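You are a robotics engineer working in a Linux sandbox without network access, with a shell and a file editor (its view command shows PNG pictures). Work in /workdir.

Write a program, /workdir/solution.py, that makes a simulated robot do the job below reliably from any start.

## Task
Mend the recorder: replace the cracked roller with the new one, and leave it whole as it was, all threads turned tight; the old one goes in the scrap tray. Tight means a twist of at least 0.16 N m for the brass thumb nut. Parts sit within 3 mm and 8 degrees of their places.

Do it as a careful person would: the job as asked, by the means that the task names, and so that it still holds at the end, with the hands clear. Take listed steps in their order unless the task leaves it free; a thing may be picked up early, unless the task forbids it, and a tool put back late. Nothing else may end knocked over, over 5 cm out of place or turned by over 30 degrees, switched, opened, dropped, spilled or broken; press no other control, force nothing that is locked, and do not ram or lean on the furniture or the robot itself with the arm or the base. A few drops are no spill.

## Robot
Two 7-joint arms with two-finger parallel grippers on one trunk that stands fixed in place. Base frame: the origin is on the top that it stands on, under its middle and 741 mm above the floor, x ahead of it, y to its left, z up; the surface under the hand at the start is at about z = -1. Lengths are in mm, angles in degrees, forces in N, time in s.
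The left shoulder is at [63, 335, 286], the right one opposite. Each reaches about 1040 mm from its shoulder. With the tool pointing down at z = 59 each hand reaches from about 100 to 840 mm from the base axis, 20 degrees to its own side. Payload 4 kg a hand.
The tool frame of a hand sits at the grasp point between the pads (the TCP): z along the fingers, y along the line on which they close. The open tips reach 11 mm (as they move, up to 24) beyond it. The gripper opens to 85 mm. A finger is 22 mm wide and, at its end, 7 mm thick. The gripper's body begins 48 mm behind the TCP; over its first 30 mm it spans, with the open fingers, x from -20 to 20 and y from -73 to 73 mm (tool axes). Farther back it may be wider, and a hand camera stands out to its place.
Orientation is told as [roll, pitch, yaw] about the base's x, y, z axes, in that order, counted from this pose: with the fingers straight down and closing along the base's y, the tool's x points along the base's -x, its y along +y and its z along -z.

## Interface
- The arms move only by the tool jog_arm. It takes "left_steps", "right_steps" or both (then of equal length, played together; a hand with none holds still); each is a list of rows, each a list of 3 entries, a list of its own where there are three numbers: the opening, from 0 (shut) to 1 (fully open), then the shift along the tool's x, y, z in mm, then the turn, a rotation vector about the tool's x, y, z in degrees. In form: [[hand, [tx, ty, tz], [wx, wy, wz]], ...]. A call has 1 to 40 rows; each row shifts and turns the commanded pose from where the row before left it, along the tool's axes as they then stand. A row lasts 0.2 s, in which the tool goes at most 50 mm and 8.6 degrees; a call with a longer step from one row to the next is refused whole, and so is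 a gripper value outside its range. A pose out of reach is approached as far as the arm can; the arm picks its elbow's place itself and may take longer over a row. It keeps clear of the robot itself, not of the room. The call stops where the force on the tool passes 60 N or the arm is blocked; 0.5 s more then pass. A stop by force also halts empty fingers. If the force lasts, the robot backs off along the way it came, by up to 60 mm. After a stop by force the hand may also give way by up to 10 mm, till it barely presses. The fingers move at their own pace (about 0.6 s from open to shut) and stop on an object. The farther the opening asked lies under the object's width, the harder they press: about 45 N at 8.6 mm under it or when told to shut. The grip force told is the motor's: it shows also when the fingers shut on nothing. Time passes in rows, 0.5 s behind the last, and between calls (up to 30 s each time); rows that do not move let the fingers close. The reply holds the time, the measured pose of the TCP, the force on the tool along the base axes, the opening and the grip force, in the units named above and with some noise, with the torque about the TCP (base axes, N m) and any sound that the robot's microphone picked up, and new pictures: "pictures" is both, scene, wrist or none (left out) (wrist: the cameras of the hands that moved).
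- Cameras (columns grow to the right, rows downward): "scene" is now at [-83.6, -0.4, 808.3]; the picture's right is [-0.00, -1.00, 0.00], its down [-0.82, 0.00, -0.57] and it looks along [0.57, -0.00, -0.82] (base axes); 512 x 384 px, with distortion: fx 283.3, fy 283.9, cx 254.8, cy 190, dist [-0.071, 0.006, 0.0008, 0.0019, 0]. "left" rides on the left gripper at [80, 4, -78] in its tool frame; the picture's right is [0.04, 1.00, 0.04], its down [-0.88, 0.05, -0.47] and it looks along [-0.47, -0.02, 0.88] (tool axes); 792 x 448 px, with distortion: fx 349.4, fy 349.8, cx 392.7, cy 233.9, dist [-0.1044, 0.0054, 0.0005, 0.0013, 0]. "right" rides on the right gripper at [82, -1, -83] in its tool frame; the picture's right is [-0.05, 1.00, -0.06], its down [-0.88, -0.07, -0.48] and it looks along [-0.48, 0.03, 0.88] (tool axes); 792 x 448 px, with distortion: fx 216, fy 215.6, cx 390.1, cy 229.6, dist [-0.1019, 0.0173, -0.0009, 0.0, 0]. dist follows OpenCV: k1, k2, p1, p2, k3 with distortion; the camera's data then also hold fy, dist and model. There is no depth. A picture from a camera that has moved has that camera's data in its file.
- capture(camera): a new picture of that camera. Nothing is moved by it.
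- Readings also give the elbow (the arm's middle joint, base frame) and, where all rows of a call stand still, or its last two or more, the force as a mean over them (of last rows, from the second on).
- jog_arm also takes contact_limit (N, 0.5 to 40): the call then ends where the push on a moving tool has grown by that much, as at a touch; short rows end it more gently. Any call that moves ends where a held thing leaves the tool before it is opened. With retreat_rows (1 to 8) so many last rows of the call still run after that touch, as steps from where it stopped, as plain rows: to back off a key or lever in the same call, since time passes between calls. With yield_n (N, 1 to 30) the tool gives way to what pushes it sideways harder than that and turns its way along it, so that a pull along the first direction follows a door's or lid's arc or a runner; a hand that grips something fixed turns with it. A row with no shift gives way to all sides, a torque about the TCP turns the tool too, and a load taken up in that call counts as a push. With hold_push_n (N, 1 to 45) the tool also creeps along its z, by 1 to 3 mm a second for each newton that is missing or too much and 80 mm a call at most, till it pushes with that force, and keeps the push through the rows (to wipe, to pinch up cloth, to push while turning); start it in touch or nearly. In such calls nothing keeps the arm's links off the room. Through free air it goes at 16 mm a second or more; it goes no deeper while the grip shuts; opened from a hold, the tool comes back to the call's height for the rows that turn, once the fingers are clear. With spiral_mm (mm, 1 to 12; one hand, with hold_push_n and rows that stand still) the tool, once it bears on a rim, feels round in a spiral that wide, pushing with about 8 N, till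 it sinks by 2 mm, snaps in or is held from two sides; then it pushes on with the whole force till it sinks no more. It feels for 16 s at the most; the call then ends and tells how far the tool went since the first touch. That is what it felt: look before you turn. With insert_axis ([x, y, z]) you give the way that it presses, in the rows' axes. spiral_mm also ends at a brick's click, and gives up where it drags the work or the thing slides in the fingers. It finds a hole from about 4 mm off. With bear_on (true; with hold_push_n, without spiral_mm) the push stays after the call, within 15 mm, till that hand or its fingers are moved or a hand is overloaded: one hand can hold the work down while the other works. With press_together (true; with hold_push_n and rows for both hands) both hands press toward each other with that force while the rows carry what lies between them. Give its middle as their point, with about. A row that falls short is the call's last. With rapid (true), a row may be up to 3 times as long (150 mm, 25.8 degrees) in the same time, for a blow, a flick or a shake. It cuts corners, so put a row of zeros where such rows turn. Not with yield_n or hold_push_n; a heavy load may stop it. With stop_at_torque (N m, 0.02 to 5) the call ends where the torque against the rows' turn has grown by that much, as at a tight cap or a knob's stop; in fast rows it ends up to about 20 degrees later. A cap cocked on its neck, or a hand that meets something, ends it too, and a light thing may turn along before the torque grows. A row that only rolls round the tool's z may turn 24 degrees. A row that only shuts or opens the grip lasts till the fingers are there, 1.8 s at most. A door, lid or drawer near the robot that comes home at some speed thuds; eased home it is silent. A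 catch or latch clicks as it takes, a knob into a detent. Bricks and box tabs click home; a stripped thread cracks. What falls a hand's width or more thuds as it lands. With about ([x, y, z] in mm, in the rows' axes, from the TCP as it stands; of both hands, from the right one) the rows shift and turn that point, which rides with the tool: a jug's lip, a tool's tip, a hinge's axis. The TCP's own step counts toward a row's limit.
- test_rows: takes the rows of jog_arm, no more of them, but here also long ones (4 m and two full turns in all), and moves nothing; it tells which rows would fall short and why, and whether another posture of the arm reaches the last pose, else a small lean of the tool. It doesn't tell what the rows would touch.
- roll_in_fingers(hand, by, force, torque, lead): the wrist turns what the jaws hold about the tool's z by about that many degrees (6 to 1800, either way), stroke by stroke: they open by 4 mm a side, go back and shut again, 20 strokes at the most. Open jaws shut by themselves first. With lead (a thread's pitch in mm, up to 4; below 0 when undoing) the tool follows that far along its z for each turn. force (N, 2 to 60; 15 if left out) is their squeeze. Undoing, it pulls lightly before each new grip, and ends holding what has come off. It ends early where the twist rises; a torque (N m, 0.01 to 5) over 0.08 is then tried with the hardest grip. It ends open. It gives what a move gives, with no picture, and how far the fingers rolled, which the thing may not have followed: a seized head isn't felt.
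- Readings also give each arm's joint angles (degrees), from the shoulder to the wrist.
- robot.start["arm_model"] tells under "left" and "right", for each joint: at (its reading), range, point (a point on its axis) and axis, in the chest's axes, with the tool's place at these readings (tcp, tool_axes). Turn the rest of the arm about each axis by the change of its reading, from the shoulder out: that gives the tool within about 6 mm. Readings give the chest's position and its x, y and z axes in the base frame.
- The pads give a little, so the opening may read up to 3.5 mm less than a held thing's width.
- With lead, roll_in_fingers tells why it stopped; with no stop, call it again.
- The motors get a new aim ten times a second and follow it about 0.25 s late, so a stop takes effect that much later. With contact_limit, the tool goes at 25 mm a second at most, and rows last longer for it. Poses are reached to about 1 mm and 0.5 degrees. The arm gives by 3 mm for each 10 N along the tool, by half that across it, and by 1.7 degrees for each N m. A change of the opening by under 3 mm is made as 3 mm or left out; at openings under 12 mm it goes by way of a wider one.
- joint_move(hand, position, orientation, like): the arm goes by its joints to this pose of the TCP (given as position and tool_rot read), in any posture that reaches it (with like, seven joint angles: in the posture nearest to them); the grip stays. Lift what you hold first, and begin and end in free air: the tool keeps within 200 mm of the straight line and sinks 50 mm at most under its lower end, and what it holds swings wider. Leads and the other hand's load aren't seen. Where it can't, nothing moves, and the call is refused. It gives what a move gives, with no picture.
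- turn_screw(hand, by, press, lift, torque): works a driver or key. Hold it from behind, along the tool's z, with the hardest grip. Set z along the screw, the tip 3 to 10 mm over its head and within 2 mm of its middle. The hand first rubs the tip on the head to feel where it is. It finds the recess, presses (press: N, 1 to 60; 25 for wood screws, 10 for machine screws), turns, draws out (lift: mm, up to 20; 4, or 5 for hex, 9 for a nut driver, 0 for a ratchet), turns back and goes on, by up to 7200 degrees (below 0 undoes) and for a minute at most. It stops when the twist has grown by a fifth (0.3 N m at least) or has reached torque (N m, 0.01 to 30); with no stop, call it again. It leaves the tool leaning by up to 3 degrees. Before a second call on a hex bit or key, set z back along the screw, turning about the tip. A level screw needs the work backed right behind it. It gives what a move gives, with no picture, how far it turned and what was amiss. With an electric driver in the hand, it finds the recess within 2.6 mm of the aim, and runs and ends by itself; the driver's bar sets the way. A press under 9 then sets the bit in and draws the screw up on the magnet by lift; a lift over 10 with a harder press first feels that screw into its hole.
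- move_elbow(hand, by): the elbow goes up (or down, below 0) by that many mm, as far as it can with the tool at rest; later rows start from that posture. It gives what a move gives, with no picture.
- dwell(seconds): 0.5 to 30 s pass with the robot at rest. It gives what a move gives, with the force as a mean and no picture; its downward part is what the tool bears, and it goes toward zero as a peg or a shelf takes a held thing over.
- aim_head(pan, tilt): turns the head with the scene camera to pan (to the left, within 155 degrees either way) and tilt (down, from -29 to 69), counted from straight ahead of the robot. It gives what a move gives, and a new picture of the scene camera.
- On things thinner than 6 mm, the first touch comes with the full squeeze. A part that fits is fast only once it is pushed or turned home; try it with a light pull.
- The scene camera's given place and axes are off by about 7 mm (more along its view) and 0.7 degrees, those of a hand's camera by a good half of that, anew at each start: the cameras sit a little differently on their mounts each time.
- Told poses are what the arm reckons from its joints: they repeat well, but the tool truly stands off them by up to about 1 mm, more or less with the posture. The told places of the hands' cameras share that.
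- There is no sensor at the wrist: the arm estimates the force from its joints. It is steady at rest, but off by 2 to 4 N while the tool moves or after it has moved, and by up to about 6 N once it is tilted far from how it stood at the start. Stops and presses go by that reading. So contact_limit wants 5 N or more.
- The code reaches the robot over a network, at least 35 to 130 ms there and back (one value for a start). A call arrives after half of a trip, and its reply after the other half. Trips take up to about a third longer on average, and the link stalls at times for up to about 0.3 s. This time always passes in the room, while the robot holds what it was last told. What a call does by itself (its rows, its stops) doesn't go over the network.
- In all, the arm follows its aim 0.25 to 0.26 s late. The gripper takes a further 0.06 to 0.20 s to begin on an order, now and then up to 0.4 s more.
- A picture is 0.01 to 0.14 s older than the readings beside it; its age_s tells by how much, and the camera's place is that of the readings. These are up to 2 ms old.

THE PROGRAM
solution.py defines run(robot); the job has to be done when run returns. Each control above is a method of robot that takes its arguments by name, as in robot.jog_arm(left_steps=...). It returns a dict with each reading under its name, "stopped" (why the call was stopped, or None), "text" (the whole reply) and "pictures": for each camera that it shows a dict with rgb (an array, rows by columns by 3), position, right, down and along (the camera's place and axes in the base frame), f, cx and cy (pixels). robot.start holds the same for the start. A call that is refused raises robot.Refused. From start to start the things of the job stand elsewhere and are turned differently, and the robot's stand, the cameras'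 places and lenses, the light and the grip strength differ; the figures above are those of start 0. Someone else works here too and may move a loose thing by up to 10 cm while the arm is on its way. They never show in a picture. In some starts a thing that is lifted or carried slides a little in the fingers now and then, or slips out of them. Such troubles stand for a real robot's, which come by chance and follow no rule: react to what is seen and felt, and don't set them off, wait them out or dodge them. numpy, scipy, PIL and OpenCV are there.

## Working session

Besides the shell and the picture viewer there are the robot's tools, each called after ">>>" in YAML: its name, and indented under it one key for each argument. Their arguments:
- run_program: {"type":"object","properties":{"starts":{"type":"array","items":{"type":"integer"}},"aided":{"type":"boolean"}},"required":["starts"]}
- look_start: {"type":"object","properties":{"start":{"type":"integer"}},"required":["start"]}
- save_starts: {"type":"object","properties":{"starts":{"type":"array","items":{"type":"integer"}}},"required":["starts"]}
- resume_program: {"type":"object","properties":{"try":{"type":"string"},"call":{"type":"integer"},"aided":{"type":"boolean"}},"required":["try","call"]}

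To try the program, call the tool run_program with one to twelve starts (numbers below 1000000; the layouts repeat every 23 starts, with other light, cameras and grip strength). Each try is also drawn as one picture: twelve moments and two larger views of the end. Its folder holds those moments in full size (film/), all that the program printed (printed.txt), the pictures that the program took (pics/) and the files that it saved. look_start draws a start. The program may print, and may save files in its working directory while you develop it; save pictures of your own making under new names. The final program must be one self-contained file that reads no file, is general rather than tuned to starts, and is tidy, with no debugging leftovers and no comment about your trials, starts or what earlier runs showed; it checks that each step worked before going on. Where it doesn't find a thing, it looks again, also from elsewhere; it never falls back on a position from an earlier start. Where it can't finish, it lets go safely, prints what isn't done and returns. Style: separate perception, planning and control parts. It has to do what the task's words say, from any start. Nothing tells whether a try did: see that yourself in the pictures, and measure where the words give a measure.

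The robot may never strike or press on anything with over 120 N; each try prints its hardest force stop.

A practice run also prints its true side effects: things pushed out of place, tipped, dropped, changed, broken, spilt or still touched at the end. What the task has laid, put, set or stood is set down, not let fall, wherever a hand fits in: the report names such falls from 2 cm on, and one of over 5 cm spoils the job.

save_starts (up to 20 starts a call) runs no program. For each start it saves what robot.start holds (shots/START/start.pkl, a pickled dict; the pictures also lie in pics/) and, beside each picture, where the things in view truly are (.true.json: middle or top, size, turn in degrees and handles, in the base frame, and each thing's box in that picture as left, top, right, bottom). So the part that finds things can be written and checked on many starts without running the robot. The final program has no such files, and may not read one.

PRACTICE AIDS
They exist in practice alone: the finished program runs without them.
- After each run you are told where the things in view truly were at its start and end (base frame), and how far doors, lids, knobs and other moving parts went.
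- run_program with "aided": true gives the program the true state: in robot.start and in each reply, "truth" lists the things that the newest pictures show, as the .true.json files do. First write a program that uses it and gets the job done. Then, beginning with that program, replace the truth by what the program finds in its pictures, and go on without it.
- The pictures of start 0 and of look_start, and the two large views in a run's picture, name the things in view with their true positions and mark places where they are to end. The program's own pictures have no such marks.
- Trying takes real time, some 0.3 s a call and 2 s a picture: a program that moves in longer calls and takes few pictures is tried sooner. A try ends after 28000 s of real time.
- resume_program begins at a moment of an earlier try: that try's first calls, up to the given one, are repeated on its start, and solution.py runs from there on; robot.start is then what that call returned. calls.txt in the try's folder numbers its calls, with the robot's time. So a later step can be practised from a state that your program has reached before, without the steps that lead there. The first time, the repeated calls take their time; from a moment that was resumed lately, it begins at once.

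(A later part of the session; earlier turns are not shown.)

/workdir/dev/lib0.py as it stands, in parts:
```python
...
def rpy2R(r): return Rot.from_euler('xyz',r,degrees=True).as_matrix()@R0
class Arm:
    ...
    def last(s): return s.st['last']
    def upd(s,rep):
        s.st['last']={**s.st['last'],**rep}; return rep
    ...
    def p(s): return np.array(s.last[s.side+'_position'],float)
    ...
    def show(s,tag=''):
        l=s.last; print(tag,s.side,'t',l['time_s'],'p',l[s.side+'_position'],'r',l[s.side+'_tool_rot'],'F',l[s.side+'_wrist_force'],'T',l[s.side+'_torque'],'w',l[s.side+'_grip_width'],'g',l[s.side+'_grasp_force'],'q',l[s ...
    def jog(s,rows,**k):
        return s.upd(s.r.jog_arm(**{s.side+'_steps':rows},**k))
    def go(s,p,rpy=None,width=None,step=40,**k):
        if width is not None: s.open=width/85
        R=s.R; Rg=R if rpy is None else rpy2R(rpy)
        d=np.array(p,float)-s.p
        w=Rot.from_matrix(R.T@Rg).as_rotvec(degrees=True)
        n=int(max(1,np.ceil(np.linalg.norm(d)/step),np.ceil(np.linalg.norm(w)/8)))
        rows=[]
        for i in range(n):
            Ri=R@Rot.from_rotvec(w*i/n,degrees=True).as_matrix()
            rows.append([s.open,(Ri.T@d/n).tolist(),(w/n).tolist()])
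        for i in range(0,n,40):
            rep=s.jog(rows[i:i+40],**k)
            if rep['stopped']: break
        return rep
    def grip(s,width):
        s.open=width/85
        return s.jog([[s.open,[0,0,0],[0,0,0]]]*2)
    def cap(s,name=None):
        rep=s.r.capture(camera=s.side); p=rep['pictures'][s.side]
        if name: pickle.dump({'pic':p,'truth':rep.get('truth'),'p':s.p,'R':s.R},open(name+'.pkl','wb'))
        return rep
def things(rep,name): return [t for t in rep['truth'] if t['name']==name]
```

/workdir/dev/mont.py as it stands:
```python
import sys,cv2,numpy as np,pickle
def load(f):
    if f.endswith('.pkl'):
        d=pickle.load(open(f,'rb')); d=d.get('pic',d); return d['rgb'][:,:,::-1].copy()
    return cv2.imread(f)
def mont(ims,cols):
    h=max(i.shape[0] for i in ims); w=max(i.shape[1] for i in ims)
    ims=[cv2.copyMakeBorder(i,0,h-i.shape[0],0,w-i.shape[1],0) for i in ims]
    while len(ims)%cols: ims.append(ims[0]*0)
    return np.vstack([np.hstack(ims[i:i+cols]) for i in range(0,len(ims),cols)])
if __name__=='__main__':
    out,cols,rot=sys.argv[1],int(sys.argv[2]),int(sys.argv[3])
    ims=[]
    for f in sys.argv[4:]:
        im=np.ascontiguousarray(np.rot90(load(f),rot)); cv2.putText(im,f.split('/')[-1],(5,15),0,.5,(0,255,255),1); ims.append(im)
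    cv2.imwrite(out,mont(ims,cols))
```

```bash
cd /workdir; grep -v '^right_\|^chest\|^head\|^\[' runs/006_start0/printed.txt | sed 's/ q \[[^]]*\]//' | cut -c1-260; python3 - <<'E'
import json
for s in (0,23,46,1,24,47,11,1000,1023,18,41):
    t=json.load(open(f'shots/{s}/pics/000_scene.true.json'))['things']
    print(s,[(x['name'][:7],x['centre'],x['yaw'],x['size'][0]) for x in t if x['name'] in('new roller','head cover','scrap tray')])
E
```

```text
 left t 2.4 p [540.9, 239.6, 199.8] r [0.0, -0.1, 6.7] F [0.0, 0.3, 0.9] T [0.06, 0.09, 0.04] w 85.1 g 0.1 stop None
 left t 4.8 p [538.9, 240.0, 42.8] r [0.2, -0.1, 7.2] F [-1.7, -0.6, 0.4] T [0.19, -0.18, 0.17] w 0.0 g 35.2 stop None
touch 0 left t 9.6 p [539.0, 239.8, 34.0] r [0.2, -0.1, 7.2] F [-0.9, 0.0, 2.0] T [0.11, 0.1, 0.17] w 0.0 g 35.4 stop stopped in row 20 (left hand): the force on the tool changed by as much as was asked; the commanded pose now lies on the row's line, as far al
time_s: 9.6
left_position: [539.0, 239.8, 34.0]
left_tool_rot: [0.2, -0.1, 7.2]
left_wrist_force: [-0.9, 0.0, 2.0]
left_torque: [0.11, 0.1, 0.17]
left_grip_width: 0.0
left_grasp_force: 35.4
left_joint angles: [8.8, 44.0, -2.8, 97.5, 3.4, 38.6, 159.3]
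left_elbow: [348.8, 290.0, 589.0]
left joints allow a turn about the tool's z of: [60.0, -360.0]
stopped in row 20 (left hand): the force on the tool changed by as much as was asked; the commanded pose now lies on the row's line, as far along as the tool got
  still left t 10.6 p [539.2, 239.7, 34.0] r [0.2, -0.1, 7.2] F [-0.7, -0.3, 1.2] T [0.11, 0.05, 0.18] w 0.0 g 35.7 stop None
  back1 left t 11.4 p [539.2, 239.7, 34.8] r [0.2, -0.1, 7.2] F [-0.3, -0.1, 1.1] T [0.12, 0.05, -0.02] w 0.0 g 35.2 stop None
 left t 14.5 p [539.9, 239.8, 42.4] r [-0.3, 0.4, 7.2] F [0.1, -0.4, 1.5] T [0.09, 0.07, -0.1] w 14.0 g 0.0 stop None
touch 14 left t 18.9 p [540.0, 239.7, 34.4] r [-0.3, 0.4, 7.2] F [-0.2, 0.2, 1.9] T [-0.03, 0.05, 0.0] w 14.0 g 0.1 stop stopped in row 18 (left hand): the force on the tool changed by as much as was asked; the commanded pose now lies on the row's line, as far
  still left t 19.9 p [540.0, 239.7, 34.4] r [-0.3, 0.4, 7.2] F [-0.1, 0.2, 1.7] T [-0.03, 0.04, 0.0] w 14.0 g 0.1 stop None
  back1 left t 20.7 p [540.0, 239.9, 35.5] r [-0.3, 0.4, 7.2] F [0.1, 0.3, 1.2] T [0.05, -0.03, -0.08] w 14.0 g 0.1 stop None
 left t 23.8 p [539.3, 240.5, 42.3] r [0.2, -0.1, 6.7] F [0.2, -0.2, 0.4] T [0.06, 0.08, -0.08] w 22.1 g 0.0 stop None
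touch 22 left t 28.6 p [539.8, 240.3, 34.1] r [0.1, 0.0, 6.7] F [-0.5, -0.5, 0.7] T [0.12, -0.09, 0.1] w 22.1 g 0.0 stop stopped in row 20 (left hand): the force on the tool changed by as much as was asked; the commanded pose now lies on the row's line, as far
  still left t 29.6 p [540.0, 240.1, 34.1] r [0.2, -0.1, 6.7] F [-0.2, -0.8, 0.2] T [0.12, -0.07, 0.1] w 22.1 g 0.1 stop None
  back1 left t 30.4 p [539.8, 240.2, 35.2] r [0.2, -0.1, 6.7] F [-0.2, -1.2, -0.1] T [0.13, -0.11, 0.15] w 22.1 g 0.1 stop None
 left t 33.0 p [540.0, 240.1, 42.0] r [0.2, -0.1, 7.2] F [-0.9, -1.1, -0.4] T [0.16, -0.03, 0.01] w 31.9 g 0.0 stop None
touch 32 left t 37.8 p [539.7, 240.2, 33.3] r [0.0, 0.0, 7.2] F [-1.5, -0.3, -0.1] T [0.24, -0.04, 0.19] w 31.9 g 0.1 stop stopped in row 20 (left hand): the force on the tool changed by as much as was asked; the commanded pose now lies on the row's line, as f
  still left t 38.8 p [540.0, 240.0, 33.4] r [0.0, -0.1, 7.2] F [-1.3, -0.4, -0.5] T [0.24, -0.05, 0.2] w 31.9 g 0.2 stop None
  back1 left t 39.6 p [540.1, 240.0, 34.3] r [0.0, -0.1, 7.2] F [-0.8, -0.2, -0.5] T [0.03, 0.01, -0.04] w 31.9 g 0.1 stop None
 left t 42.7 p [539.8, 239.7, 42.5] r [0.0, -0.1, 7.2] F [-0.7, 0.0, -0.8] T [0.05, -0.09, -0.1] w 44.8 g 0.0 stop None
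touch 45 left t 47.9 p [540.2, 239.7, 31.9] r [0.0, 0.0, 7.2] F [-0.1, 0.8, 1.0] T [-0.16, 0.07, 0.21] w 44.8 g 0.1 stop stopped in row 22 (left hand): the force on the tool changed by as much as was asked; the commanded pose now lies on the row's line, as far
  still left t 48.9 p [540.4, 239.6, 31.9] r [0.0, -0.1, 7.2] F [0.1, 0.7, 0.3] T [-0.16, 0.05, 0.21] w 44.8 g 0.0 stop None
  back1 left t 49.7 p [540.4, 239.6, 33.1] r [0.0, -0.1, 7.2] F [0.2, 0.9, 0.3] T [-0.06, 0.03, 0.07] w 44.8 g 0.0 stop None
 left t 52.8 p [539.9, 239.7, 42.0] r [0.0, -0.1, 6.7] F [0.0, 1.1, -0.4] T [-0.12, 0.06, -0.16] w 59.9 g 0.0 stop None
touch 60 left t 59.4 p [539.6, 240.0, 28.9] r [0.0, 0.0, 6.7] F [0.3, 0.5, 1.3] T [-0.07, 0.15, 0.02] w 59.9 g 0.1 stop stopped in row 29 (left hand): the force on the tool changed by as much as was asked; the commanded pose now lies on the row's line, as far 
  still left t 60.4 p [539.9, 239.9, 28.9] r [0.0, -0.1, 6.7] F [0.6, 0.1, 0.6] T [-0.05, 0.15, 0.03] w 59.9 g 0.1 stop None
  back1 left t 61.1 p [539.8, 240.1, 29.9] r [0.0, -0.1, 6.7] F [0.9, 0.0, 0.2] T [0.15, 0.24, -0.14] w 59.9 g 0.1 stop None
 left t 64.3 p [539.7, 239.8, 42.1] r [0.0, 0.2, 7.0] F [0.0, 0.0, -0.1] T [-0.04, 0.14, -0.15] w 84.8 g 0.1 stop None
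touch 85 left t 73.3 p [540.0, 240.0, 21.1] r [0.0, 0.2, 7.0] F [-0.7, -0.4, 1.8] T [0.1, 0.08, 0.09] w 85.1 g 0.1 stop stopped in row 40 (left hand): the force on the tool changed by as much as was asked; the commanded pose now lies on the row's line, as far 
  still left t 74.3 p [540.1, 240.0, 21.1] r [0.0, 0.2, 7.0] F [-0.5, -0.5, 1.3] T [0.13, 0.09, 0.1] w 85.1 g 0.3 stop None
  back1 left t 75.2 p [540.0, 239.7, 21.9] r [0.0, 0.2, 7.0] F [-0.1, -0.3, 0.2] T [0.07, 0.11, 0.0] w 84.8 g 0.1 stop None
 left t 80.5 p [572.8, 35.6, 200.1] r [0.1, -0.2, 97.2] F [-0.2, -0.1, -0.3] T [-0.13, 0.07, -0.07] w 40.3 g 0.1 stop None
 left t 81.9 p [573.2, 36.4, 146.6] r [-0.3, 0.4, 96.7] F [-0.3, 0.0, 2.1] T [-0.02, -0.07, 0.04] w 40.3 g 0.0 stop None
grip left t 83.2 p [572.9, 36.3, 147.0] r [-0.3, 0.4, 96.7] F [-0.6, 0.2, 2.4] T [-0.07, -0.03, 0.07] w 21.3 g 18.3 stop None
time_s: 159.2
left_position: [573.0, 35.9, 149.4]
left_tool_rot: [0.9, -0.9, -23.9]
left_wrist_force: [-0.4, -0.1, 0.5]
left_mean force: [-0.42, 0.0, 0.42]
left_torque: [-0.06, 0.07, -0.08]
left_grip_width: 32.5
left_grasp_force: 0.0
left_joint angles: [51.0, 50.1, 44.1, 69.2, -33.2, 72.3, -164.5]
left_elbow: [271.0, 82.1, 552.0]
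fingers rolled: -960.0
strokes: 6
0 [('new rol', [497.0, -197.0, 16.0], -45.0, 22.0), ('head co', [579.0, -16.0, 100.0], 97.0, 131.0), ('scrap t', [483.0, -296.0, 21.0], 156.0, 93.0)]
23 [('new rol', [497.0, -197.0, 16.0], -45.0, 22.0), ('head co', [579.0, -16.0, 100.0], 97.0, 131.0), ('scrap t', [483.0, -296.0, 21.0], 156.0, 93.0)]
46 [('new rol', [497.0, -197.0, 16.0], -45.0, 22.0), ('head co', [579.0, -16.0, 100.0], 97.0, 131.0), ('scrap t', [482.0, -296.0, 21.0], 156.0, 93.0)]
1 [('new rol', [624.0, 73.0, 10.0], -53.0, 23.0), ('head co', [550.0, 172.0, 95.0], 86.0, 131.0), ('scrap t', [527.0, -148.0, 16.0], -150.0, 93.0)]
24 [('new rol', [624.0, 73.0, 10.0], -53.0, 23.0), ('head co', [550.0, 172.0, 95.0], 86.0, 131.0), ('scrap t', [527.0, -148.0, 16.0], -150.0, 93.0)]
47 [('new rol', [624.0, 73.0, 10.0], -53.0, 23.0), ('head co', [550.0, 172.0, 95.0], 86.0, 131.0), ('scrap t', [527.0, -148.0, 16.0], -150.0, 93.0)]
11 [('new rol', [562.0, -203.0, 14.0], -9.0, 23.0), ('head co', [566.0, -30.0, 101.0], 86.0, 136.0), ('scrap t', [435.0, -296.0, 18.0], -164.0, 98.0)]
1000 [('new rol', [562.0, -203.0, 14.0], -9.0, 23.0), ('head co', [566.0, -30.0, 101.0], 86.0, 136.0), ('scrap t', [435.0, -296.0, 18.0], -164.0, 98.0)]
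1023 [('new rol', [562.0, -203.0, 14.0], -9.0, 23.0), ('head co', [566.0, -29.0, 101.0], 86.0, 136.0), ('scrap t', [435.0, -296.0, 18.0], -164.0, 98.0)]
18 [('head co', [610.0, 156.0, 104.0], 86.0, 136.0), ('scrap t', [506.0, -147.0, 23.0], 22.0, 99.0)]
41 [('head co', [610.0, 156.0, 104.0], 86.0, 136.0), ('scrap t', [507.0, -147.0, 23.0], 22.0, 99.0)]
```

```bash
cd /workdir; R=runs/006_start0; python3 dev/mont.py tmp/a.png 2 0 $R/w0.pkl $R/w22.pkl $R/w85.pkl $R/n0.pkl $R/n1.pkl $R/n2.pkl
```

```text
(no output)
```

View /workdir/tmp/a.png

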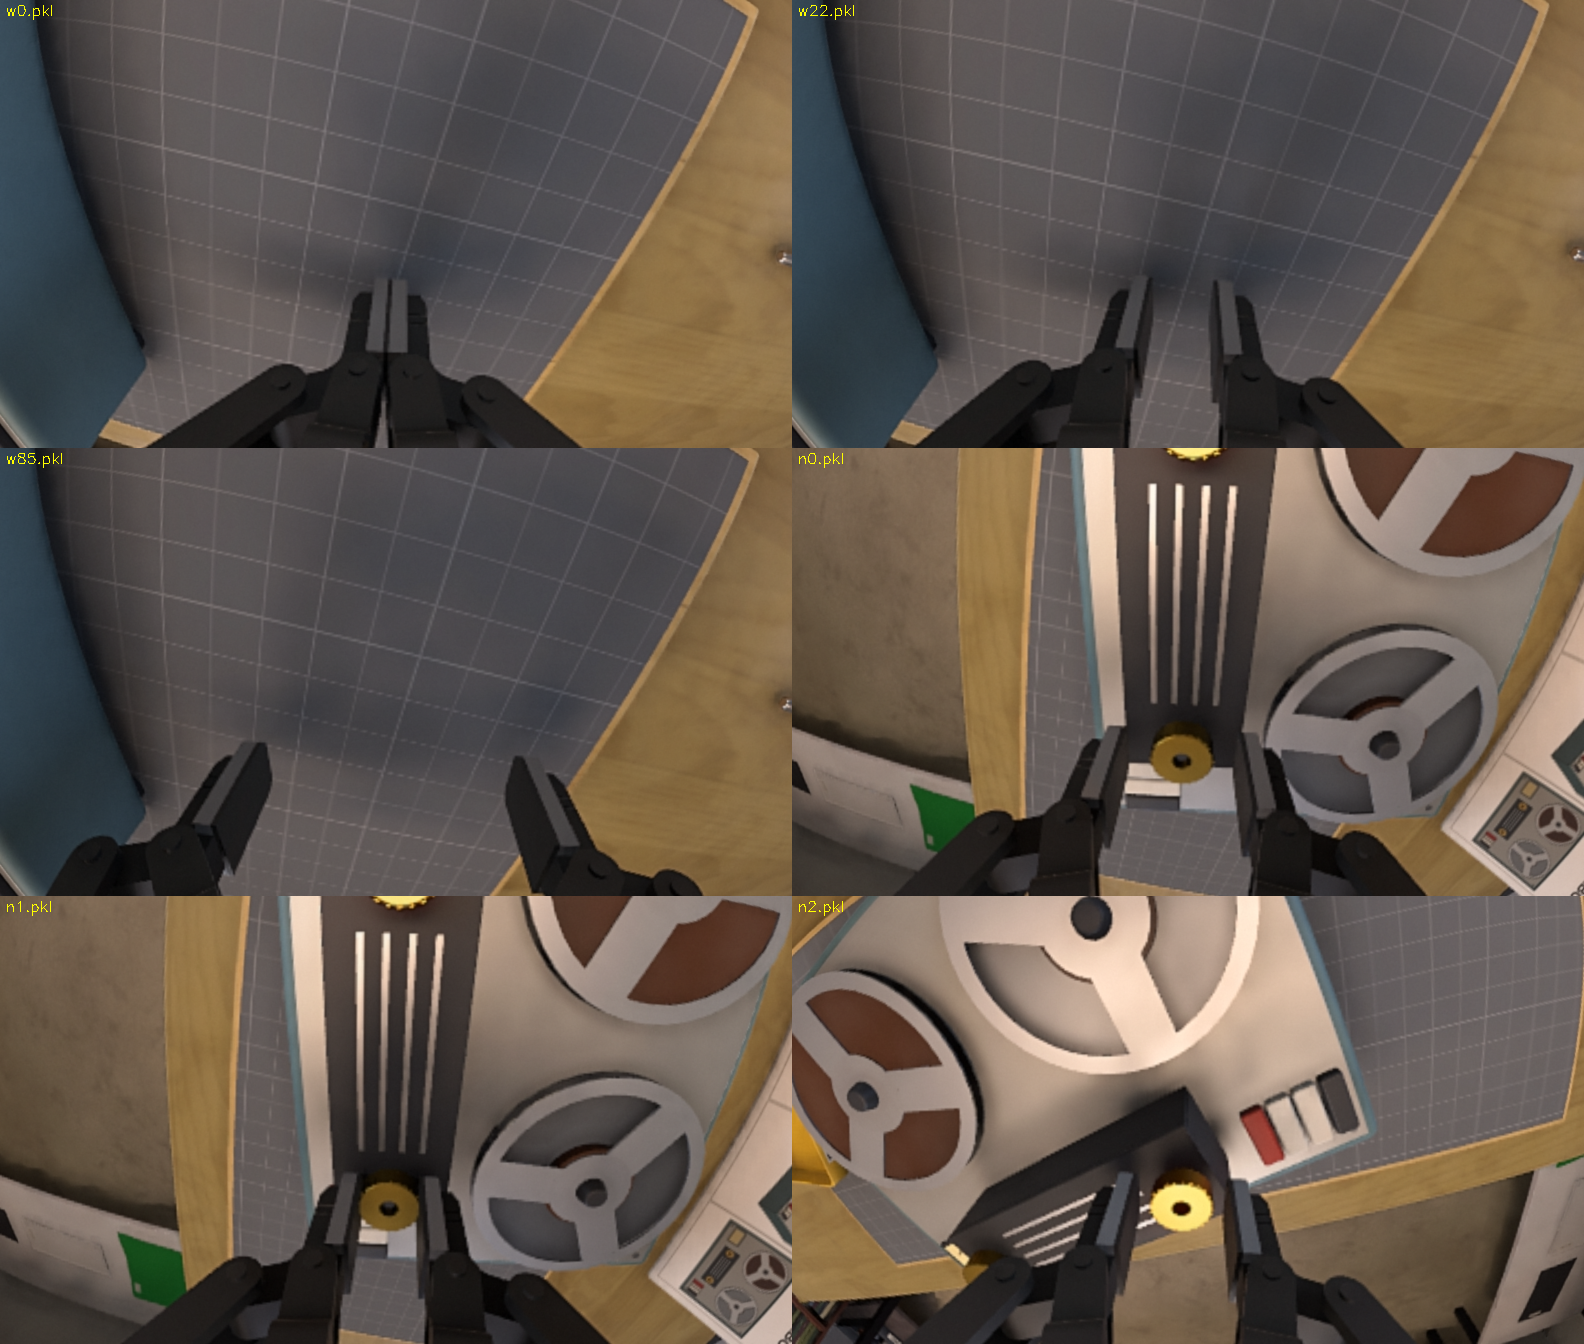

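```bash
cd /workdir; tail -32 runs/006_start0/printed.txt | head -31| cut -c1-300; cat dev/lib0.py > solution.py; cat >> solution.py <<'E'
def brief(rep):
    print('   ',{k:v for k,v in rep.items() if k not in('text','truth','pictures') and not k.startswith(('left_','right_','chest','head'))})
    print('   ',[l for l in rep['text'].split('\n') if not l.startswith(('left_','right_','chest','head','time'))])
def tr(rep,*names):
    for t in rep['truth']:
        if any(n in t['name'] for n in names): print('     T',t['name'],t.get('centre'),t.get('size'),t.get('yaw'),t.get('tilt'),t.get('foot_top_z'))
def run(robot):
    st={'last':robot.start}
    L=Arm(robot,'left',st); Rr=Arm(robot,'right',st)
    for i in range(4):
        rep=L.upd(robot.roll_in_fingers(hand='left',by=-1800,force=20,lead=-1.0)); L.show(); brief(rep); tr(L.cap(f'n{i}'),'nut')
        if rep['left_grasp_force']>3: break
    L.open=17/85
    L.go(L.p+[0,0,25],step=3,contact_limit=8); L.show(); tr(L.cap('up'),'nut')
E
```

```text
 left t 64.3 p [539.7, 239.8, 42.1] r [0.0, 0.2, 7.0] F [0.0, 0.0, -0.1] T [-0.04, 0.14, -0.15] w 84.8 g 0.1 q [6.5, 43.5, -6.3, 96.8, 6.6, 40.3, 156.9] stop None
touch 85 left t 73.3 p [540.0, 240.0, 21.1] r [0.0, 0.2, 7.0] F [-0.7, -0.4, 1.8] T [0.1, 0.08, 0.09] w 85.1 g 0.1 q [6.5, 45.8, -6.3, 97.3, 7.3, 37.5, 156.4] stop stopped in row 40 (left hand): the force on the tool changed by as much as was asked; the commanded pose now lies on the row's line, as 
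  still left t 74.3 p [540.1, 240.0, 21.1] r [0.0, 0.2, 7.0] F [-0.5, -0.5, 1.3] T [0.13, 0.09, 0.1] w 85.1 g 0.3 q [6.5, 45.8, -6.3, 97.3, 7.3, 37.5, 156.4] stop None
  back1 left t 75.2 p [540.0, 239.7, 21.9] r [0.0, 0.2, 7.0] F [-0.1, -0.3, 0.2] T [0.07, 0.11, 0.0] w 84.8 g 0.1 q [6.5, 45.7, -6.3, 97.2, 7.3, 37.7, 156.3] stop None
 left t 80.5 p [572.8, 35.6, 200.1] r [0.1, -0.2, 97.2] F [-0.2, -0.1, -0.3] T [-0.13, 0.07, -0.07] w 40.3 g 0.1 q [35.6, 43.4, 12.3, 62.3, -8.5, 75.4, 58.4] stop None
 left t 81.9 p [573.2, 36.4, 146.6] r [-0.3, 0.4, 96.7] F [-0.3, 0.0, 2.1] T [-0.02, -0.07, 0.04] w 40.3 g 0.0 q [35.1, 45.5, 11.1, 68.3, -8.8, 66.5, 59.5] stop None
grip left t 83.2 p [572.9, 36.3, 147.0] r [-0.3, 0.4, 96.7] F [-0.6, 0.2, 2.4] T [-0.07, -0.03, 0.07] w 21.3 g 18.3 q [35.1, 45.5, 11.1, 68.3, -8.8, 66.6, 59.5] stop None
time_s: 159.2
left_position: [573.0, 35.9, 149.4]
left_tool_rot: [0.9, -0.9, -23.9]
left_wrist_force: [-0.4, -0.1, 0.5]
left_mean force: [-0.42, 0.0, 0.42]
left_torque: [-0.06, 0.07, -0.08]
left_grip_width: 32.5
left_grasp_force: 0.0
left_joint angles: [51.0, 50.1, 44.1, 69.2, -33.2, 72.3, -164.5]
left_elbow: [271.0, 82.1, 552.0]
right_position: [359.6, -285.8, 409.1]
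right_tool_rot: [0.0, 0.0, 0.1]
right_wrist_force: [0.1, 0.0, 0.1]
right_mean force: [-0.08, -0.09, 0.18]
right_torque: [-0.03, 0.03, 0.04]
right_grip_width: 85.1
right_grasp_force: 0.1
right_joint angles: [113.6, -29.2, 65.5, 90.7, 26.9, 101.0, 134.4]
right_elbow: [148.9, -510.0, 656.2]
chest position: [0.0, 0.1, 285.9]
chest axes: [[1.0, 0.0, 0.0], [0.0, 1.0, 0.0], [0.0, 0.0, 1.0]]
head pan, tilt: [-0.3, 55.3]
fingers rolled: -960.0
strokes: 6
```

>>> resume_program:
  try: "runs/006_start0"
  call: 57
  aided: true

```text
start 0: the program ran to its end; ended at 264 s after 6 calls; force stops 0; side effects: reel nut is still touched; picture: runs/008_start0/film.png
truly, at the start (base frame, mm): new roller middle [497.0, -197.0, 16.0], turned -45.0 degrees; head cover middle [579.0, -16.0, 100.0], turned 97.0 degrees; brass thumb nut middle [586.0, -68.0, 126.0], turned 97.0 degrees; brass thumb nut middle [573.0, 36.0, 126.0], turned 97.0 degrees; reel scrap top [483.0, -296.0, 14.0], turned 156.0 degrees; recorder leaflet middle [209.0, -10.0, 124.0], turned 92.0 degrees; reel tape recorder middle [522.0, -23.0, 70.0], turned 97.0 degrees; scrap tray middle [483.0, -296.0, 21.0], turned 156.0 degrees; tour t-shirt middle [275.0, -465.0, 34.0], its own corners (two of the hem, then the upper outer ends) [[255.0, -403.0, 0.0], [298.0, -457.0, 0.0], [255.0, -569.0, 0.0], [234.0, -485.0, 0.0]], the middle of its top edge [251.0, -478.0, 75.0], 17% lying open; recorder project board middle [535.0, 1.0, 11.0], turned 85.0 degrees
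truly, at the end (base frame, mm): new roller middle [497.0, -197.0, 16.0], turned -45.0 degrees; head cover middle [579.0, -16.0, 100.0], turned 97.0 degrees; brass thumb nut middle [586.0, -68.0, 126.0], turned 97.0 degrees; brass thumb nut middle [573.0, 36.0, 161.0], turned -23.0 degrees; reel scrap top [483.0, -296.0, 14.0], turned 156.0 degrees; reel tape recorder middle [522.0, -24.0, 70.0], turned 97.0 degrees; recorder project board middle [535.0, 1.0, 11.0], turned 85.0 degrees; recorder leaflet middle [209.0, -10.0, 124.0], turned 92.0 degrees; scrap tray middle [483.0, -296.0, 21.0], turned 156.0 degrees; tour t-shirt middle [275.0, -465.0, 34.0], its own corners (two of the hem, then the upper outer ends) [[255.0, -403.0, 0.0], [298.0, -457.0, 0.0], [255.0, -569.0, 0.0], [234.0, -485.0, 0.0]], the middle of its top edge [251.0, -478.0, 75.0], 17% lying open
 left t 226.8 p [572.7, 35.8, 151.6] r [1.2, -0.4, -23.3] F [-0.2, -0.5, 0.0] T [0.05, 0.29, -0.06] w 32.5 g 0.0 q [49.1, 49.2, 39.7, 68.1, -29.3, 72.1, -167.8] stop None
    {'stopped': None, 'time_s': 226.8, 'fingers rolled': -720.0, 'strokes': 5}
    ['fingers rolled: -720.0', 'strokes: 5']
     T brass thumb nut [586.0, -68.0, 126.0] [22.0, 21.0, 12.0] 97.0 0 [120.0, 132.0]
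     T brass thumb nut [573.0, 36.0, 130.0] [22.0, 21.0, 12.0] -23.0 0 [124.0, 136.0]
 left t 260.9 p [572.4, 35.4, 157.4] r [1.1, -0.2, -23.0] F [-1.2, 0.2, 0.0] T [-0.07, -0.07, -0.12] w 21.3 g 45.1 q [48.6, 48.7, 38.8, 67.4, -28.4, 72.9, -168.7] stop it has come off its thread and is still held
    {'stopped': 'it has come off its thread and is still held', 'time_s': 260.9, 'fingers rolled': -360.0, 'strokes': 3}
    ['fingers rolled: -360.0', 'strokes: 3', 'stopped: it has come off its thread and is still held']
     T brass thumb nut [586.0, -68.0, 126.0] [22.0, 21.0, 12.0] 97.0 0 [120.0, 132.0]
     T brass thumb nut [572.0, 35.0, 136.0] [22.0, 21.0, 12.0] -23.0 2 [129.0, 143.0]
 left t 263.5 p [572.6, 35.9, 182.6] r [1.1, -0.2, -23.0] F [-0.8, 0.6, 0.5] T [-0.16, -0.02, -0.01] w 21.3 g 19.4 q [48.4, 47.4, 39.3, 65.1, -27.5, 76.3, -169.4] stop None
     T brass thumb nut [586.0, -68.0, 126.0] [22.0, 21.0, 12.0] 97.0 0 [120.0, 132.0]
     T brass thumb nut [573.0, 36.0, 161.0] [22.0, 21.0, 12.0] -23.0 2 [155.0, 168.0]
```

```bash
cd /workdir; cat runs/008_start0/calls.txt | tail -3; cat >> dev/lib0.py <<'E'
def brief(rep):
    print('   ',[l for l in rep['text'].split('\n') if not l.startswith(('left_','right_','chest','head','time'))])
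def tr(rep,*names):
    for t in rep['truth']:
        if any(n in t['name'] for n in names): print('     T',t['name'],t.get('centre'),t.get('size'),t.get('yaw'),t.get('tilt'),t.get('foot_top_z'))
E
sed -i "s/,'q',l\[s.side+'_joint angles'\],'stop',l\['stopped'\]/,'q7',l[s.side+'_joint angles'][6],(l['stopped'] or '')[:70]/" dev/lib0.py
cat dev/lib0.py > solution.py; cat >> solution.py <<'E'
def run(robot):
    st={'last':robot.start}
    L=Arm(robot,'left',st); Rr=Arm(robot,'right',st)
    L.open=17/85
    L.go([480,200,182],[0,0,0]); L.go([480,200,45]); L.go([480,200,32],step=0.8,contact_limit=6); L.show('down'); L.grip(34); L.go([480,200,80]); tr(L.cap('p0'),'nut')
    L.go([480,200,190]); L.go([586,-68,190],[0,0,-30]); L.go([586,-68,146],step=15); L.show()
    for i in range(12):
        L.grip(12 if i==0 else 17); L.show('grip')
        rep=L.jog([[L.open,[0,0,-24/360],[0,0,-23.9]]]*12); L.show('turn'); brief(rep)
        z=L.p[2]
        rep=L.jog([[L.open,[0,0,-1],[0,0,0]]]*3+[[L.open,[0,0,0],[0,0,0]]]*2); L.show('pull'); brief(rep)
        tr(L.cap(),'nut')
        if L.p[2]-z>2: break
        rep=L.jog([[L.open,[0,0,3],[0,0,0]]])
        L.grip(32)
        rep=L.jog([[L.open,[0,0,0],[0,0,23.9]]]*12); L.show('back')
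    L.go(L.p+[0,0,30],step=3,contact_limit=8); L.show()
    L.go([586,-68,190],[0,0,120]);L.go([440,200,190],[0,0,0]); L.go([440,200,45]); L.go([440,200,32],step=0.8,contact_limit=6); L.show('down'); L.grip(34); L.go([440,200,80]); tr(L.cap('p1'),'nut')
    L.go([440,200,190],width=65); L.go([579.5,-16,190],[0,0,97]); L.go([579.5,-16,122],step=15); L.show()
    L.grip(40); L.show('cover'); L.cap('c0')
    rep=L.go([579.5,-16,190],step=3,contact_limit=8); L.show('lift'); brief(rep); tr(L.cap('c1'),'cover')
    L.go([590,240,190]); L.go([590,240,62]); L.go([590,240,45],step=0.8,contact_limit=6); L.show('down'); L.grip(62); L.go([590,240,130]); tr(L.cap('c2'),'cover')
    L.go([590,240,190]); L.go([570,70,170],[0,0,97],width=85); tr(L.cap('s0'),'')
    L.go([640,10,170],[0,0,7]); L.cap('s1')
    L.go([650,10,120],[0,0,7]); L.cap('s2')
    L.go([640,10,170],[0,0,7]); L.go([580,0,190],[0,0,100]); L.go([540,0,150],[0,-30,187]); L.show(); tr(L.cap('s3'),'')
E
```

```text
61 261.1 s capture
62 263.5 s jog_arm
63 263.6 s capture
```

>>> resume_program:
  try: "runs/008_start0"
  call: 62
  aided: true

```text
start 0: the program ran to its end; ended at 430 s after 95 calls; force stops 0; side effects: none; picture: runs/009_start0/film.png
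truly, at the start (base frame, mm): new roller middle [497.0, -197.0, 16.0], turned -45.0 degrees; head cover middle [579.0, -16.0, 100.0], turned 97.0 degrees; brass thumb nut middle [586.0, -68.0, 126.0], turned 97.0 degrees; brass thumb nut middle [573.0, 36.0, 126.0], turned 97.0 degrees; reel scrap top [483.0, -296.0, 14.0], turned 156.0 degrees; recorder leaflet middle [209.0, -10.0, 124.0], turned 92.0 degrees; reel tape recorder middle [522.0, -23.0, 70.0], turned 97.0 degrees; scrap tray middle [483.0, -296.0, 21.0], turned 156.0 degrees; tour t-shirt middle [275.0, -465.0, 34.0], its own corners (two of the hem, then the upper outer ends) [[255.0, -403.0, 0.0], [298.0, -457.0, 0.0], [255.0, -569.0, 0.0], [234.0, -485.0, 0.0]], the middle of its top edge [251.0, -478.0, 75.0], 17% lying open; recorder project board middle [535.0, 1.0, 11.0], turned 85.0 degrees
truly, at the end (base frame, mm): new roller middle [497.0, -197.0, 16.0], turned -45.0 degrees; head cover middle [579.0, -17.0, 100.0], turned 97.0 degrees; brass thumb nut middle [441.0, 199.0, 16.0], turned -30.0 degrees; brass thumb nut middle [480.0, 198.0, 16.0], turned 0.0 degrees; reel scrap top [482.0, -296.0, 14.0], turned 156.0 degrees; reel tape recorder middle [521.0, -24.0, 70.0], turned 97.0 degrees; recorder project board middle [534.0, 1.0, 11.0], turned 85.0 degrees; red patch plug middle [501.0, 445.0, 6.0], turned -37.0 degrees; red patch plug middle [465.0, 448.0, 6.0], turned -176.0 degrees; orange patch plug middle [426.0, 452.0, 6.0], turned -14.0 degrees; orange patch plug middle [390.0, 455.0, 6.0], turned -172.0 degrees; scrap tray middle [482.0, -296.0, 21.0], turned 156.0 degrees; tour t-shirt middle [275.0, -465.0, 34.0], its own corners (two of the hem, then the upper outer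 ends) [[255.0, -403.0, 0.0], [298.0, -457.0, 0.0], [255.0, -569.0, 0.0], [234.0, -485.0, 0.0]], the middle of its top edge [251.0, -478.0, 75.0], 17% lying open; red patch lead middle [492.0, 556.0, 2.0]; recorder leaflet middle [209.0, -10.0, 124.0], turned 92.0 degrees
 0 [80.0, 120.0]
     T new roller [497.0, -197.0, 16.0] [22.0, 22.0, 11.0] -45.0 0 [10.0, 21.0]
     T head cover [579.0, -17.0, 100.0] [131.0, 45.0, 39.0] 97.0 0 [80.0, 120.0]
     T brass thumb nut [441.0, 199.0, 16.0] [22.0, 21.0, 12.0] -30.0 0 [10.0, 22.0]
     T brass thumb nut [480.0, 198.0, 16.0] [22.0, 21.0, 12.0] 0.0 0 [10.0, 22.0]
     T reel scrap None [87.0, 74.0] 156.0 None None
     T reel tape recorder [521.0, -24.0, 70.0] [281.0, 216.0, 119.0] 97.0 0 [10.0, 129.0]
     T recorder project board [534.0, 1.0, 11.0] [656.0, 300.0, 24.0] 85.0 0 [-1.0, 23.0]
     T red patch plug [501.0, 445.0, 6.0] [14.0, 14.0, 67.0] -37.0 90 [-1.0, 13.0]
     T red patch plug [465.0, 448.0, 6.0] [14.0, 14.0, 67.0] -176.0 90 [-1.0, 13.0]
     T orange patch plug [426.0, 452.0, 6.0] [14.0, 14.0, 67.0] -14.0 90 [-1.0, 13.0]
     T orange patch plug [390.0, 455.0, 6.0] [14.0, 14.0, 67.0] -172.0 90 [-1.0, 13.0]
     T red patch lead [492.0, 556.0, 2.0] None None None None
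     T scrap tray [482.0, -296.0, 21.0] [93.0, 80.0, 21.0] 156.0 0 [10.0, 31.0]
     T orange patch lead [417.0, 563.0, 2.0] None None None None
     T tour t-shirt [275.0, -465.0, 34.0] None None None None
 left t 429.5 p [595.8, 185.1, 181.6] r [-1.1, -0.4, 27.7] F [0.0, 0.2, 1.0] T [0.02, 0.11, -0.03] w 85.1 g 0.0 q7 -175.3 
     T new roller [497.0, -197.0, 16.0] [22.0, 22.0, 11.0] -45.0 0 [10.0, 21.0]
     T head cover [579.0, -17.0, 100.0] [131.0, 45.0, 39.0] 97.0 0 [80.0, 120.0]
     T brass thumb nut [441.0, 199.0, 16.0] [22.0, 21.0, 12.0] -30.0 0 [10.0, 22.0]
     T brass thumb nut [480.0, 198.0, 16.0] [22.0, 21.0, 12.0] 0.0 0 [10.0, 22.0]
     T reel scrap None [87.0, 74.0] 156.0 None None
     T reel tape recorder [521.0, -24.0, 70.0] [281.0, 216.0, 119.0] 97.0 0 [10.0, 129.0]
     T recorder project board [534.0, 1.0, 11.0] [656.0, 300.0, 24.0] 85.0 0 [-1.0, 23.0]
     T red patch plug [501.0, 445.0, 6.0] [14.0, 14.0, 67.0] -37.0 90 [-1.0, 13.0]
     T red patch plug [465.0, 448.0, 6.0] [14.0, 14.0, 67.0] -176.0 90 [-1.0, 13.0]
     T orange patch plug [426.0, 452.0, 6.0] [14.0, 14.0, 67.0] -14.0 90 [-1.0, 13.0]
     T orange patch plug [390.0, 455.0, 6.0] [14.0, 14.0, 67.0] -172.0 90 [-1.0, 13.0]
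     T scrap tray [482.0, -296.0, 21.0] [93.0, 80.0, 21.0] 156.0 0 [10.0, 31.0]
     T tour t-shirt [275.0, -465.0, 34.0] None None None None
     T red patch lead [492.0, 556.0, 2.0] None None None None
     T recorder leaflet [209.0, -10.0, 124.0] [395.0, 181.0, 249.0] 92.0 0 [-1.0, 248.0]
```

```bash
cd /workdir; grep -v 'T [rnsot]\|^    \[' runs/009_start0/printed.txt | grep -v '480.0, 19' | sed 's/left //; s/, /,/g' | awk 'NR<=16 || NR>=34' | cut -c1-190; grep '^    \[' runs/009_start0/printed.txt | sed 's/left joints allow[^]]*\]//' | sort | uniq -c
```

```text
down t 269.9 p [480.5,199.0,37.9] r [-0.1,-0.1,0.2] F [-1.0,-0.6,0.6] T [0.06,0.19,0.09] w 21.3 g 19.3 q7 -155.7 stopped in row 13 (left hand): the force on the tool changed by as muc
     T brass thumb nut [586.0,-68.0,126.0] [22.0,21.0,12.0] 97.0 0 [120.0,132.0]
 t 277.1 p [585.5,-69.1,146.0] r [0.1,0.6,-30.0] F [-0.9,0.1,1.1] T [0.02,-0.02,0.15] w 33.6 g 0.1 q7 -172.3 
grip t 278.5 p [586.0,-68.1,146.5] r [0.3,0.6,-29.9] F [0.3,1.7,1.1] T [0.22,-0.27,0.05] w 22.4 g 41.9 q7 -172.3 
turn t 280.7 p [586.0,-68.0,146.7] r [0.0,0.2,-16.0] F [3.0,0.5,0.7] T [-0.02,0.01,-0.03] w 22.4 g 42.6 q7 -175.3 
pull t 282.3 p [586.0,-68.0,146.7] r [-0.1,0.2,-15.9] F [2.8,1.8,-3.6] T [-0.06,-0.08,-0.05] w 22.4 g 42.6 q7 -175.3 
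     T brass thumb nut [586.0,-68.0,126.0] [22.0,21.0,12.0] 111.0 0 [120.0,132.0]
back t 289.5 p [585.2,-68.7,146.5] r [0.2,0.0,56.8] F [-0.6,0.6,0.5] T [-0.05,-0.09,0.01] w 32.5 g 0.1 q7 69.2 
grip t 290.7 p [585.5,-68.8,146.5] r [0.1,0.0,56.9] F [-0.9,0.4,0.8] T [-0.08,-0.21,-0.05] w 22.4 g 22.1 q7 69.2 
turn t 295.8 p [585.8,-68.0,147.2] r [0.1,0.4,-16.0] F [0.2,3.8,0.2] T [0.03,-0.06,0.0] w 22.4 g 22.3 q7 -175.7 
pull t 297.4 p [585.8,-68.0,147.2] r [0.2,0.4,-15.8] F [1.5,2.7,-4.2] T [0.01,-0.01,0.03] w 22.4 g 21.6 q7 -175.6 
     T brass thumb nut [586.0,-68.0,127.0] [22.0,21.0,12.0] 38.0 0 [120.0,133.0]
back t 305.5 p [585.6,-68.4,147.4] r [0.3,0.0,56.7] F [0.3,0.0,0.9] T [-0.08,0.06,-0.05] w 31.6 g 0.0 q7 68.2 
grip t 306.9 p [585.5,-69.1,147.4] r [0.4,0.0,56.8] F [0.8,-1.4,1.3] T [0.04,0.04,0.04] w 22.4 g 21.4 q7 68.2 
turn t 312.1 p [585.5,-68.1,148.4] r [-0.1,0.3,-15.7] F [-1.1,5.3,-0.1] T [0.12,0.08,-0.04] w 22.4 g 22.3 q7 -175.5 
pull t 313.7 p [585.6,-68.2,148.5] r [0.0,0.3,-15.7] F [0.6,4.6,-3.1] T [0.12,0.09,0.0] w 22.4 g 22.9 q7 -175.5 
grip t 368.9 p [585.7,-68.3,152.7] r [0.1,-0.2,56.9] F [0.2,-0.6,1.6] T [-0.07,0.1,-0.2] w 22.4 g 22.2 q7 68.8 
turn t 374.0 p [586.2,-68.8,153.7] r [0.0,0.0,-16.0] F [2.7,0.6,-0.4] T [-0.09,-0.06,0.03] w 22.4 g 21.8 q7 -175.3 
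pull t 375.6 p [586.2,-68.8,153.7] r [0.1,-0.1,-16.0] F [3.5,-0.3,-4.1] T [-0.12,-0.15,0.05] w 22.4 g 21.8 q7 -175.2 
     T brass thumb nut [585.0,-69.0,130.0] [22.0,21.0,12.0] 30.0 0 [124.0,136.0]
back t 383.0 p [585.5,-68.4,153.1] r [0.2,-0.2,57.0] F [-1.2,-0.8,1.8] T [0.19,-0.17,0.0] w 32.5 g 0.1 q7 69.8 
grip t 384.2 p [585.5,-68.6,153.9] r [0.2,-0.2,57.0] F [-1.1,-0.6,1.7] T [0.15,-0.1,-0.01] w 22.1 g 21.6 q7 69.8 
turn t 389.4 p [585.6,-68.8,155.4] r [0.3,0.0,-16.2] F [2.9,0.9,1.1] T [-0.08,0.01,-0.08] w 22.1 g 21.3 q7 -175.4 
pull t 391.1 p [585.6,-68.9,157.6] r [0.3,0.2,-16.3] F [0.3,0.0,1.2] T [0.07,0.1,0.0] w 22.1 g 21.5 q7 -175.2 
     T brass thumb nut [585.0,-69.0,134.0] [22.0,21.0,12.0] -45.0 0 [128.0,140.0]
 t 392.6 p [584.6,-68.7,166.6] r [0.3,0.2,-16.3] F [-1.0,-0.5,0.5] T [0.01,0.07,-0.04] w 22.1 g 21.5 q7 -175.5 
down t 399.9 p [441.3,200.0,39.9] r [0.1,0.2,-0.3] F [-1.7,0.6,0.4] T [0.0,-0.31,0.01] w 22.1 g 21.1 q7 -129.8 stopped in row 11 (left hand): the force on the tool changed by as muc
     T brass thumb nut [441.0,199.0,16.0] [22.0,21.0,12.0] -30.0 0 [10.0,22.0]
 t 406.1 p [486.4,128.2,187.9] r [-0.2,-0.3,31.2] F [-0.5,0.3,2.2] T [-0.09,0.15,-0.03] w 65.2 g 0.0 q7 -175.3 
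cover t 407.5 p [486.3,128.2,188.0] r [-0.2,-0.3,31.2] F [-0.4,0.4,2.2] T [-0.1,0.16,-0.03] w 40.0 g 0.0 q7 -175.3 
lift t 409.7 p [488.3,125.3,186.9] r [-0.6,0.0,30.7] F [-0.4,0.3,2.4] T [-0.09,0.07,-0.02] w 40.0 g 0.1 q7 -175.3 
     T head cover [579.0,-17.0,100.0] [131.0,45.0,39.0] 97.0 0 [80.0,120.0]
down t 419.1 p [589.8,238.4,45.0] r [-0.6,0.0,30.7] F [-0.3,0.4,0.7] T [-0.08,-0.02,0.16] w 40.0 g 0.1 q7 -169.1 
     T head cover [579.0,-17.0,100.0] [131.0,45.0,39.0] 97.0 0 [80.0,120.0]
     T head cover [579.0,-17.0,100.0] [131.0,45.0,39.0] 97.0 0 [80.0,120.0]
     T brass thumb nut [441.0,199.0,16.0] [22.0,21.0,12.0] -30.0 0 [10.0,22.0]
 t 429.5 p [595.8,185.1,181.6] r [-1.1,-0.4,27.7] F [0.0,0.2,1.0] T [0.02,0.11,-0.03] w 85.1 g 0.0 q7 -175.3 
     T head cover [579.0,-17.0,100.0] [131.0,45.0,39.0] 97.0 0 [80.0,120.0]
     T brass thumb nut [441.0,199.0,16.0] [22.0,21.0,12.0] -30.0 0 [10.0,22.0]
     15     [""]
      1     ['left hand out of reach, approached as far as the arm can: row 1 (row 1: joint 7 at its end (1 is at the shoulder); short by 0.0 mm and 10.0 degrees)', ""]
      1     ['left hand out of reach, approached as far as the arm can: row 2 (row 2: joint 6, 7 at its end (1 is at the shoulder); short by 4.0 mm and 0.0 degrees)', ""]
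```

```bash
cd /workdir; grep -n ' 40[0-7]\.' runs/009_start0/calls.txt; python3 - <<'E'
s=open('dev/lib0.py').read()
a=s.index('    def go(');b=s.index('    def grip')
s=s[:a]+'''    def go(s,p,rpy=None,width=None,step=40,**k):
        if width is not None: s.open=width/85
        r0=np.array(s.last[s.side+'_tool_rot'],float); r1=r0.copy() if rpy is None else np.array(rpy,float)
        p=np.array(p,float); d=p-s.p
        sh=np.array([63,335 if s.side=='left' else -335])
        az=lambda q: np.degrees(np.arctan2(q[1]-sh[1],q[0]-sh[0]))
        q7=s.last[s.side+'_joint angles'][6]+az(p)-az(s.p)
        dy=(r1[2]-r0[2]+180)%360-180
        dy=min((dy,dy+360,dy-360),key=lambda v:abs(q7-v)+0.01*abs(v))
        r1[2]=r0[2]+dy
        n=int(max(1,np.ceil(np.linalg.norm(d)/step),np.ceil(np.linalg.norm(r1-r0)/7.5)))
        rows=[]
        for i in range(n):
            Ri=rpy2R(r0+(r1-r0)*i/n); Rj=rpy2R(r0+(r1-r0)*(i+1)/n)
            rows.append([s.open,(Ri.T@d/n).tolist(),Rot.from_matrix(Ri.T@Rj).as_rotvec(degrees=True).tolist()])
        for i in range(0,n,40):
            rep=s.jog(rows[i:i+40],**k)
            if 'out of reach' in rep['text']: brief(rep); raise RuntimeError('reach')
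            if rep['stopped']: break
        return rep
'''+s[b:]
open('dev/lib0.py','w').write(s)
E
cat dev/lib0.py > solution.py; cat >> solution.py <<'E'
def run(robot):
    st={'last':robot.start}
    L=Arm(robot,'left',st); Rr=Arm(robot,'right',st)
    L.go([440,200,190],width=65); L.go([579,-16.5,190],[0,0,97]); L.go([579,-16.5,122],step=15); L.show()
    L.grip(40); L.show('cover'); L.cap('c0')
    rep=L.go([579,-16.5,190],step=3,contact_limit=8); L.show('lift'); tr(L.cap('c1'),'cover')
    L.go([590,240,190]); L.go([590,240,62]); L.go([590,240,45],step=0.8,contact_limit=6); L.show('down'); L.grip(62); L.go([590,240,130]); tr(L.cap('c2'),'cover')
    L.go([590,240,190]); L.go([570,70,170],[0,0,97],width=85); tr(L.cap('s0'),'roller','cap','space','wash')
    L.go([520,0,150],[0,0,187]); L.cap('s1')
    L.go([570,0,140],[0,0,187],width=50); L.cap('s2')
    L.go([570,0,170],[0,0,187]);L.go([570,0,170],[0,0,20]); L.go([560,0,135],[0,-35,20]); L.show(); rep=L.cap('s3'); print([t['name'] for t in rep['truth']])
E
```

```text
130:130 401.2 s jog_arm
131:131 402.3 s jog_arm
132:132 402.4 s capture
133:133 403.6 s jog_arm
134:134 405.3 s jog_arm
135:135 406.1 s jog_arm
136:136 407.5 s jog_arm
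137:137 407.6 s capture
```

>>> resume_program:
  try: "runs/009_start0"
  call: 131
  aided: true

```text
start 0: the program ran to its end; ended at 446 s after 24 calls; force stops 0; side effects: reel deck is still touched; picture: runs/010_start0/film.png
truly, at the start (base frame, mm): new roller middle [497.0, -197.0, 16.0], turned -45.0 degrees; head cover middle [579.0, -16.0, 100.0], turned 97.0 degrees; brass thumb nut middle [586.0, -68.0, 126.0], turned 97.0 degrees; brass thumb nut middle [573.0, 36.0, 126.0], turned 97.0 degrees; reel scrap top [483.0, -296.0, 14.0], turned 156.0 degrees; recorder leaflet middle [209.0, -10.0, 124.0], turned 92.0 degrees; reel tape recorder middle [522.0, -23.0, 70.0], turned 97.0 degrees; scrap tray middle [483.0, -296.0, 21.0], turned 156.0 degrees; tour t-shirt middle [275.0, -465.0, 34.0], its own corners (two of the hem, then the upper outer ends) [[255.0, -403.0, 0.0], [298.0, -457.0, 0.0], [255.0, -569.0, 0.0], [234.0, -485.0, 0.0]], the middle of its top edge [251.0, -478.0, 75.0], 17% lying open; recorder project board middle [535.0, 1.0, 11.0], turned 85.0 degrees
truly, at the end (base frame, mm): new roller middle [497.0, -197.0, 16.0], turned -45.0 degrees; roller spacer middle [579.0, 0.0, 100.0], turned 97.0 degrees; head cover middle [591.0, 240.0, 30.0], turned 97.0 degrees; roller cap middle [579.0, 0.0, 109.0], turned 97.0 degrees; brass thumb nut middle [441.0, 200.0, 16.0], turned -30.0 degrees; brass thumb nut middle [480.0, 198.0, 16.0], turned 0.0 degrees; cracked roller middle [579.0, 0.0, 91.0], turned 97.0 degrees; reel scrap top [482.0, -296.0, 14.0], turned 156.0 degrees; reel tape recorder middle [521.0, -24.0, 70.0], turned 97.0 degrees; recorder project board middle [535.0, 1.0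, 11.0], turned 85.0 degrees; scrap tray middle [482.0, -296.0, 21.0], turned 156.0 degrees; recorder leaflet middle [209.0, -10.0, 124.0], turned 92.0 degrees; tour t-shirt middle [275.0, -465.0, 34.0], its own corners (two of the hem, then the upper outer ends) [[255.0, -403.0, 0.0], [298.0, -457.0, 0.0], [255.0, -569.0, 0.0], [234.0, -485.0, 0.0]], the middle of its top edge [251.0, -478.0, 75.0], 17% lying open
 left t 412.9 p [578.9, -16.1, 121.8] r [0.2, -0.1, 96.7] F [0.2, 0.1, 0.8] T [-0.03, 0.13, 0.14] w 65.2 g 0.1 q7 69.9 
cover left t 414.3 p [578.7, -16.2, 122.8] r [0.1, -0.1, 96.7] F [0.4, -0.1, 0.4] T [-0.05, 0.15, 0.03] w 45.1 g 18.5 q7 69.8 
lift left t 419.6 p [578.9, -15.6, 188.9] r [0.2, -0.2, 96.7] F [-0.5, 0.5, 1.0] T [0.03, 0.1, 0.04] w 45.1 g 18.3 q7 67.1 
     T head cover [579.0, -16.0, 166.0] [131.0, 45.0, 39.0] 97.0 0 [146.0, 186.0]
down left t 427.1 p [591.1, 240.9, 52.5] r [0.1, -0.1, 96.8] F [0.1, -0.5, 1.6] T [0.15, 0.19, 0.23] w 45.1 g 18.8 q7 102.5 stopped in row 17 (left hand): the force on the tool changed by as muc
     T head cover [591.0, 240.0, 30.0] [131.0, 45.0, 39.0] 97.0 0 [10.0, 49.0]
     T new roller [497.0, -197.0, 16.0] [22.0, 22.0, 11.0] -45.0 0 [10.0, 21.0]
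     T roller cap [579.0, 0.0, 109.0] [19.0, 19.0, 10.0] 97.0 0 [104.0, 114.0]
     T cracked roller [579.0, 0.0, 91.0] [22.0, 22.0, 11.0] 97.0 0 [85.0, 96.0]
 left t 446.1 p [560.3, 0.8, 135.3] r [0.2, -34.8, 19.8] F [-1.6, -0.1, 2.1] T [-0.17, 0.19, 0.04] w 50.4 g 0.1 q7 118.9 
['new roller', 'roller spacer', 'head cover', 'roller cap', 'brass thumb nut', 'brass thumb nut', 'cracked roller', 'reel scrap', 'reel tape recorder', 'recorder project board', 'scrap tray', 'recorder leaflet', 'tour t-shirt']
```

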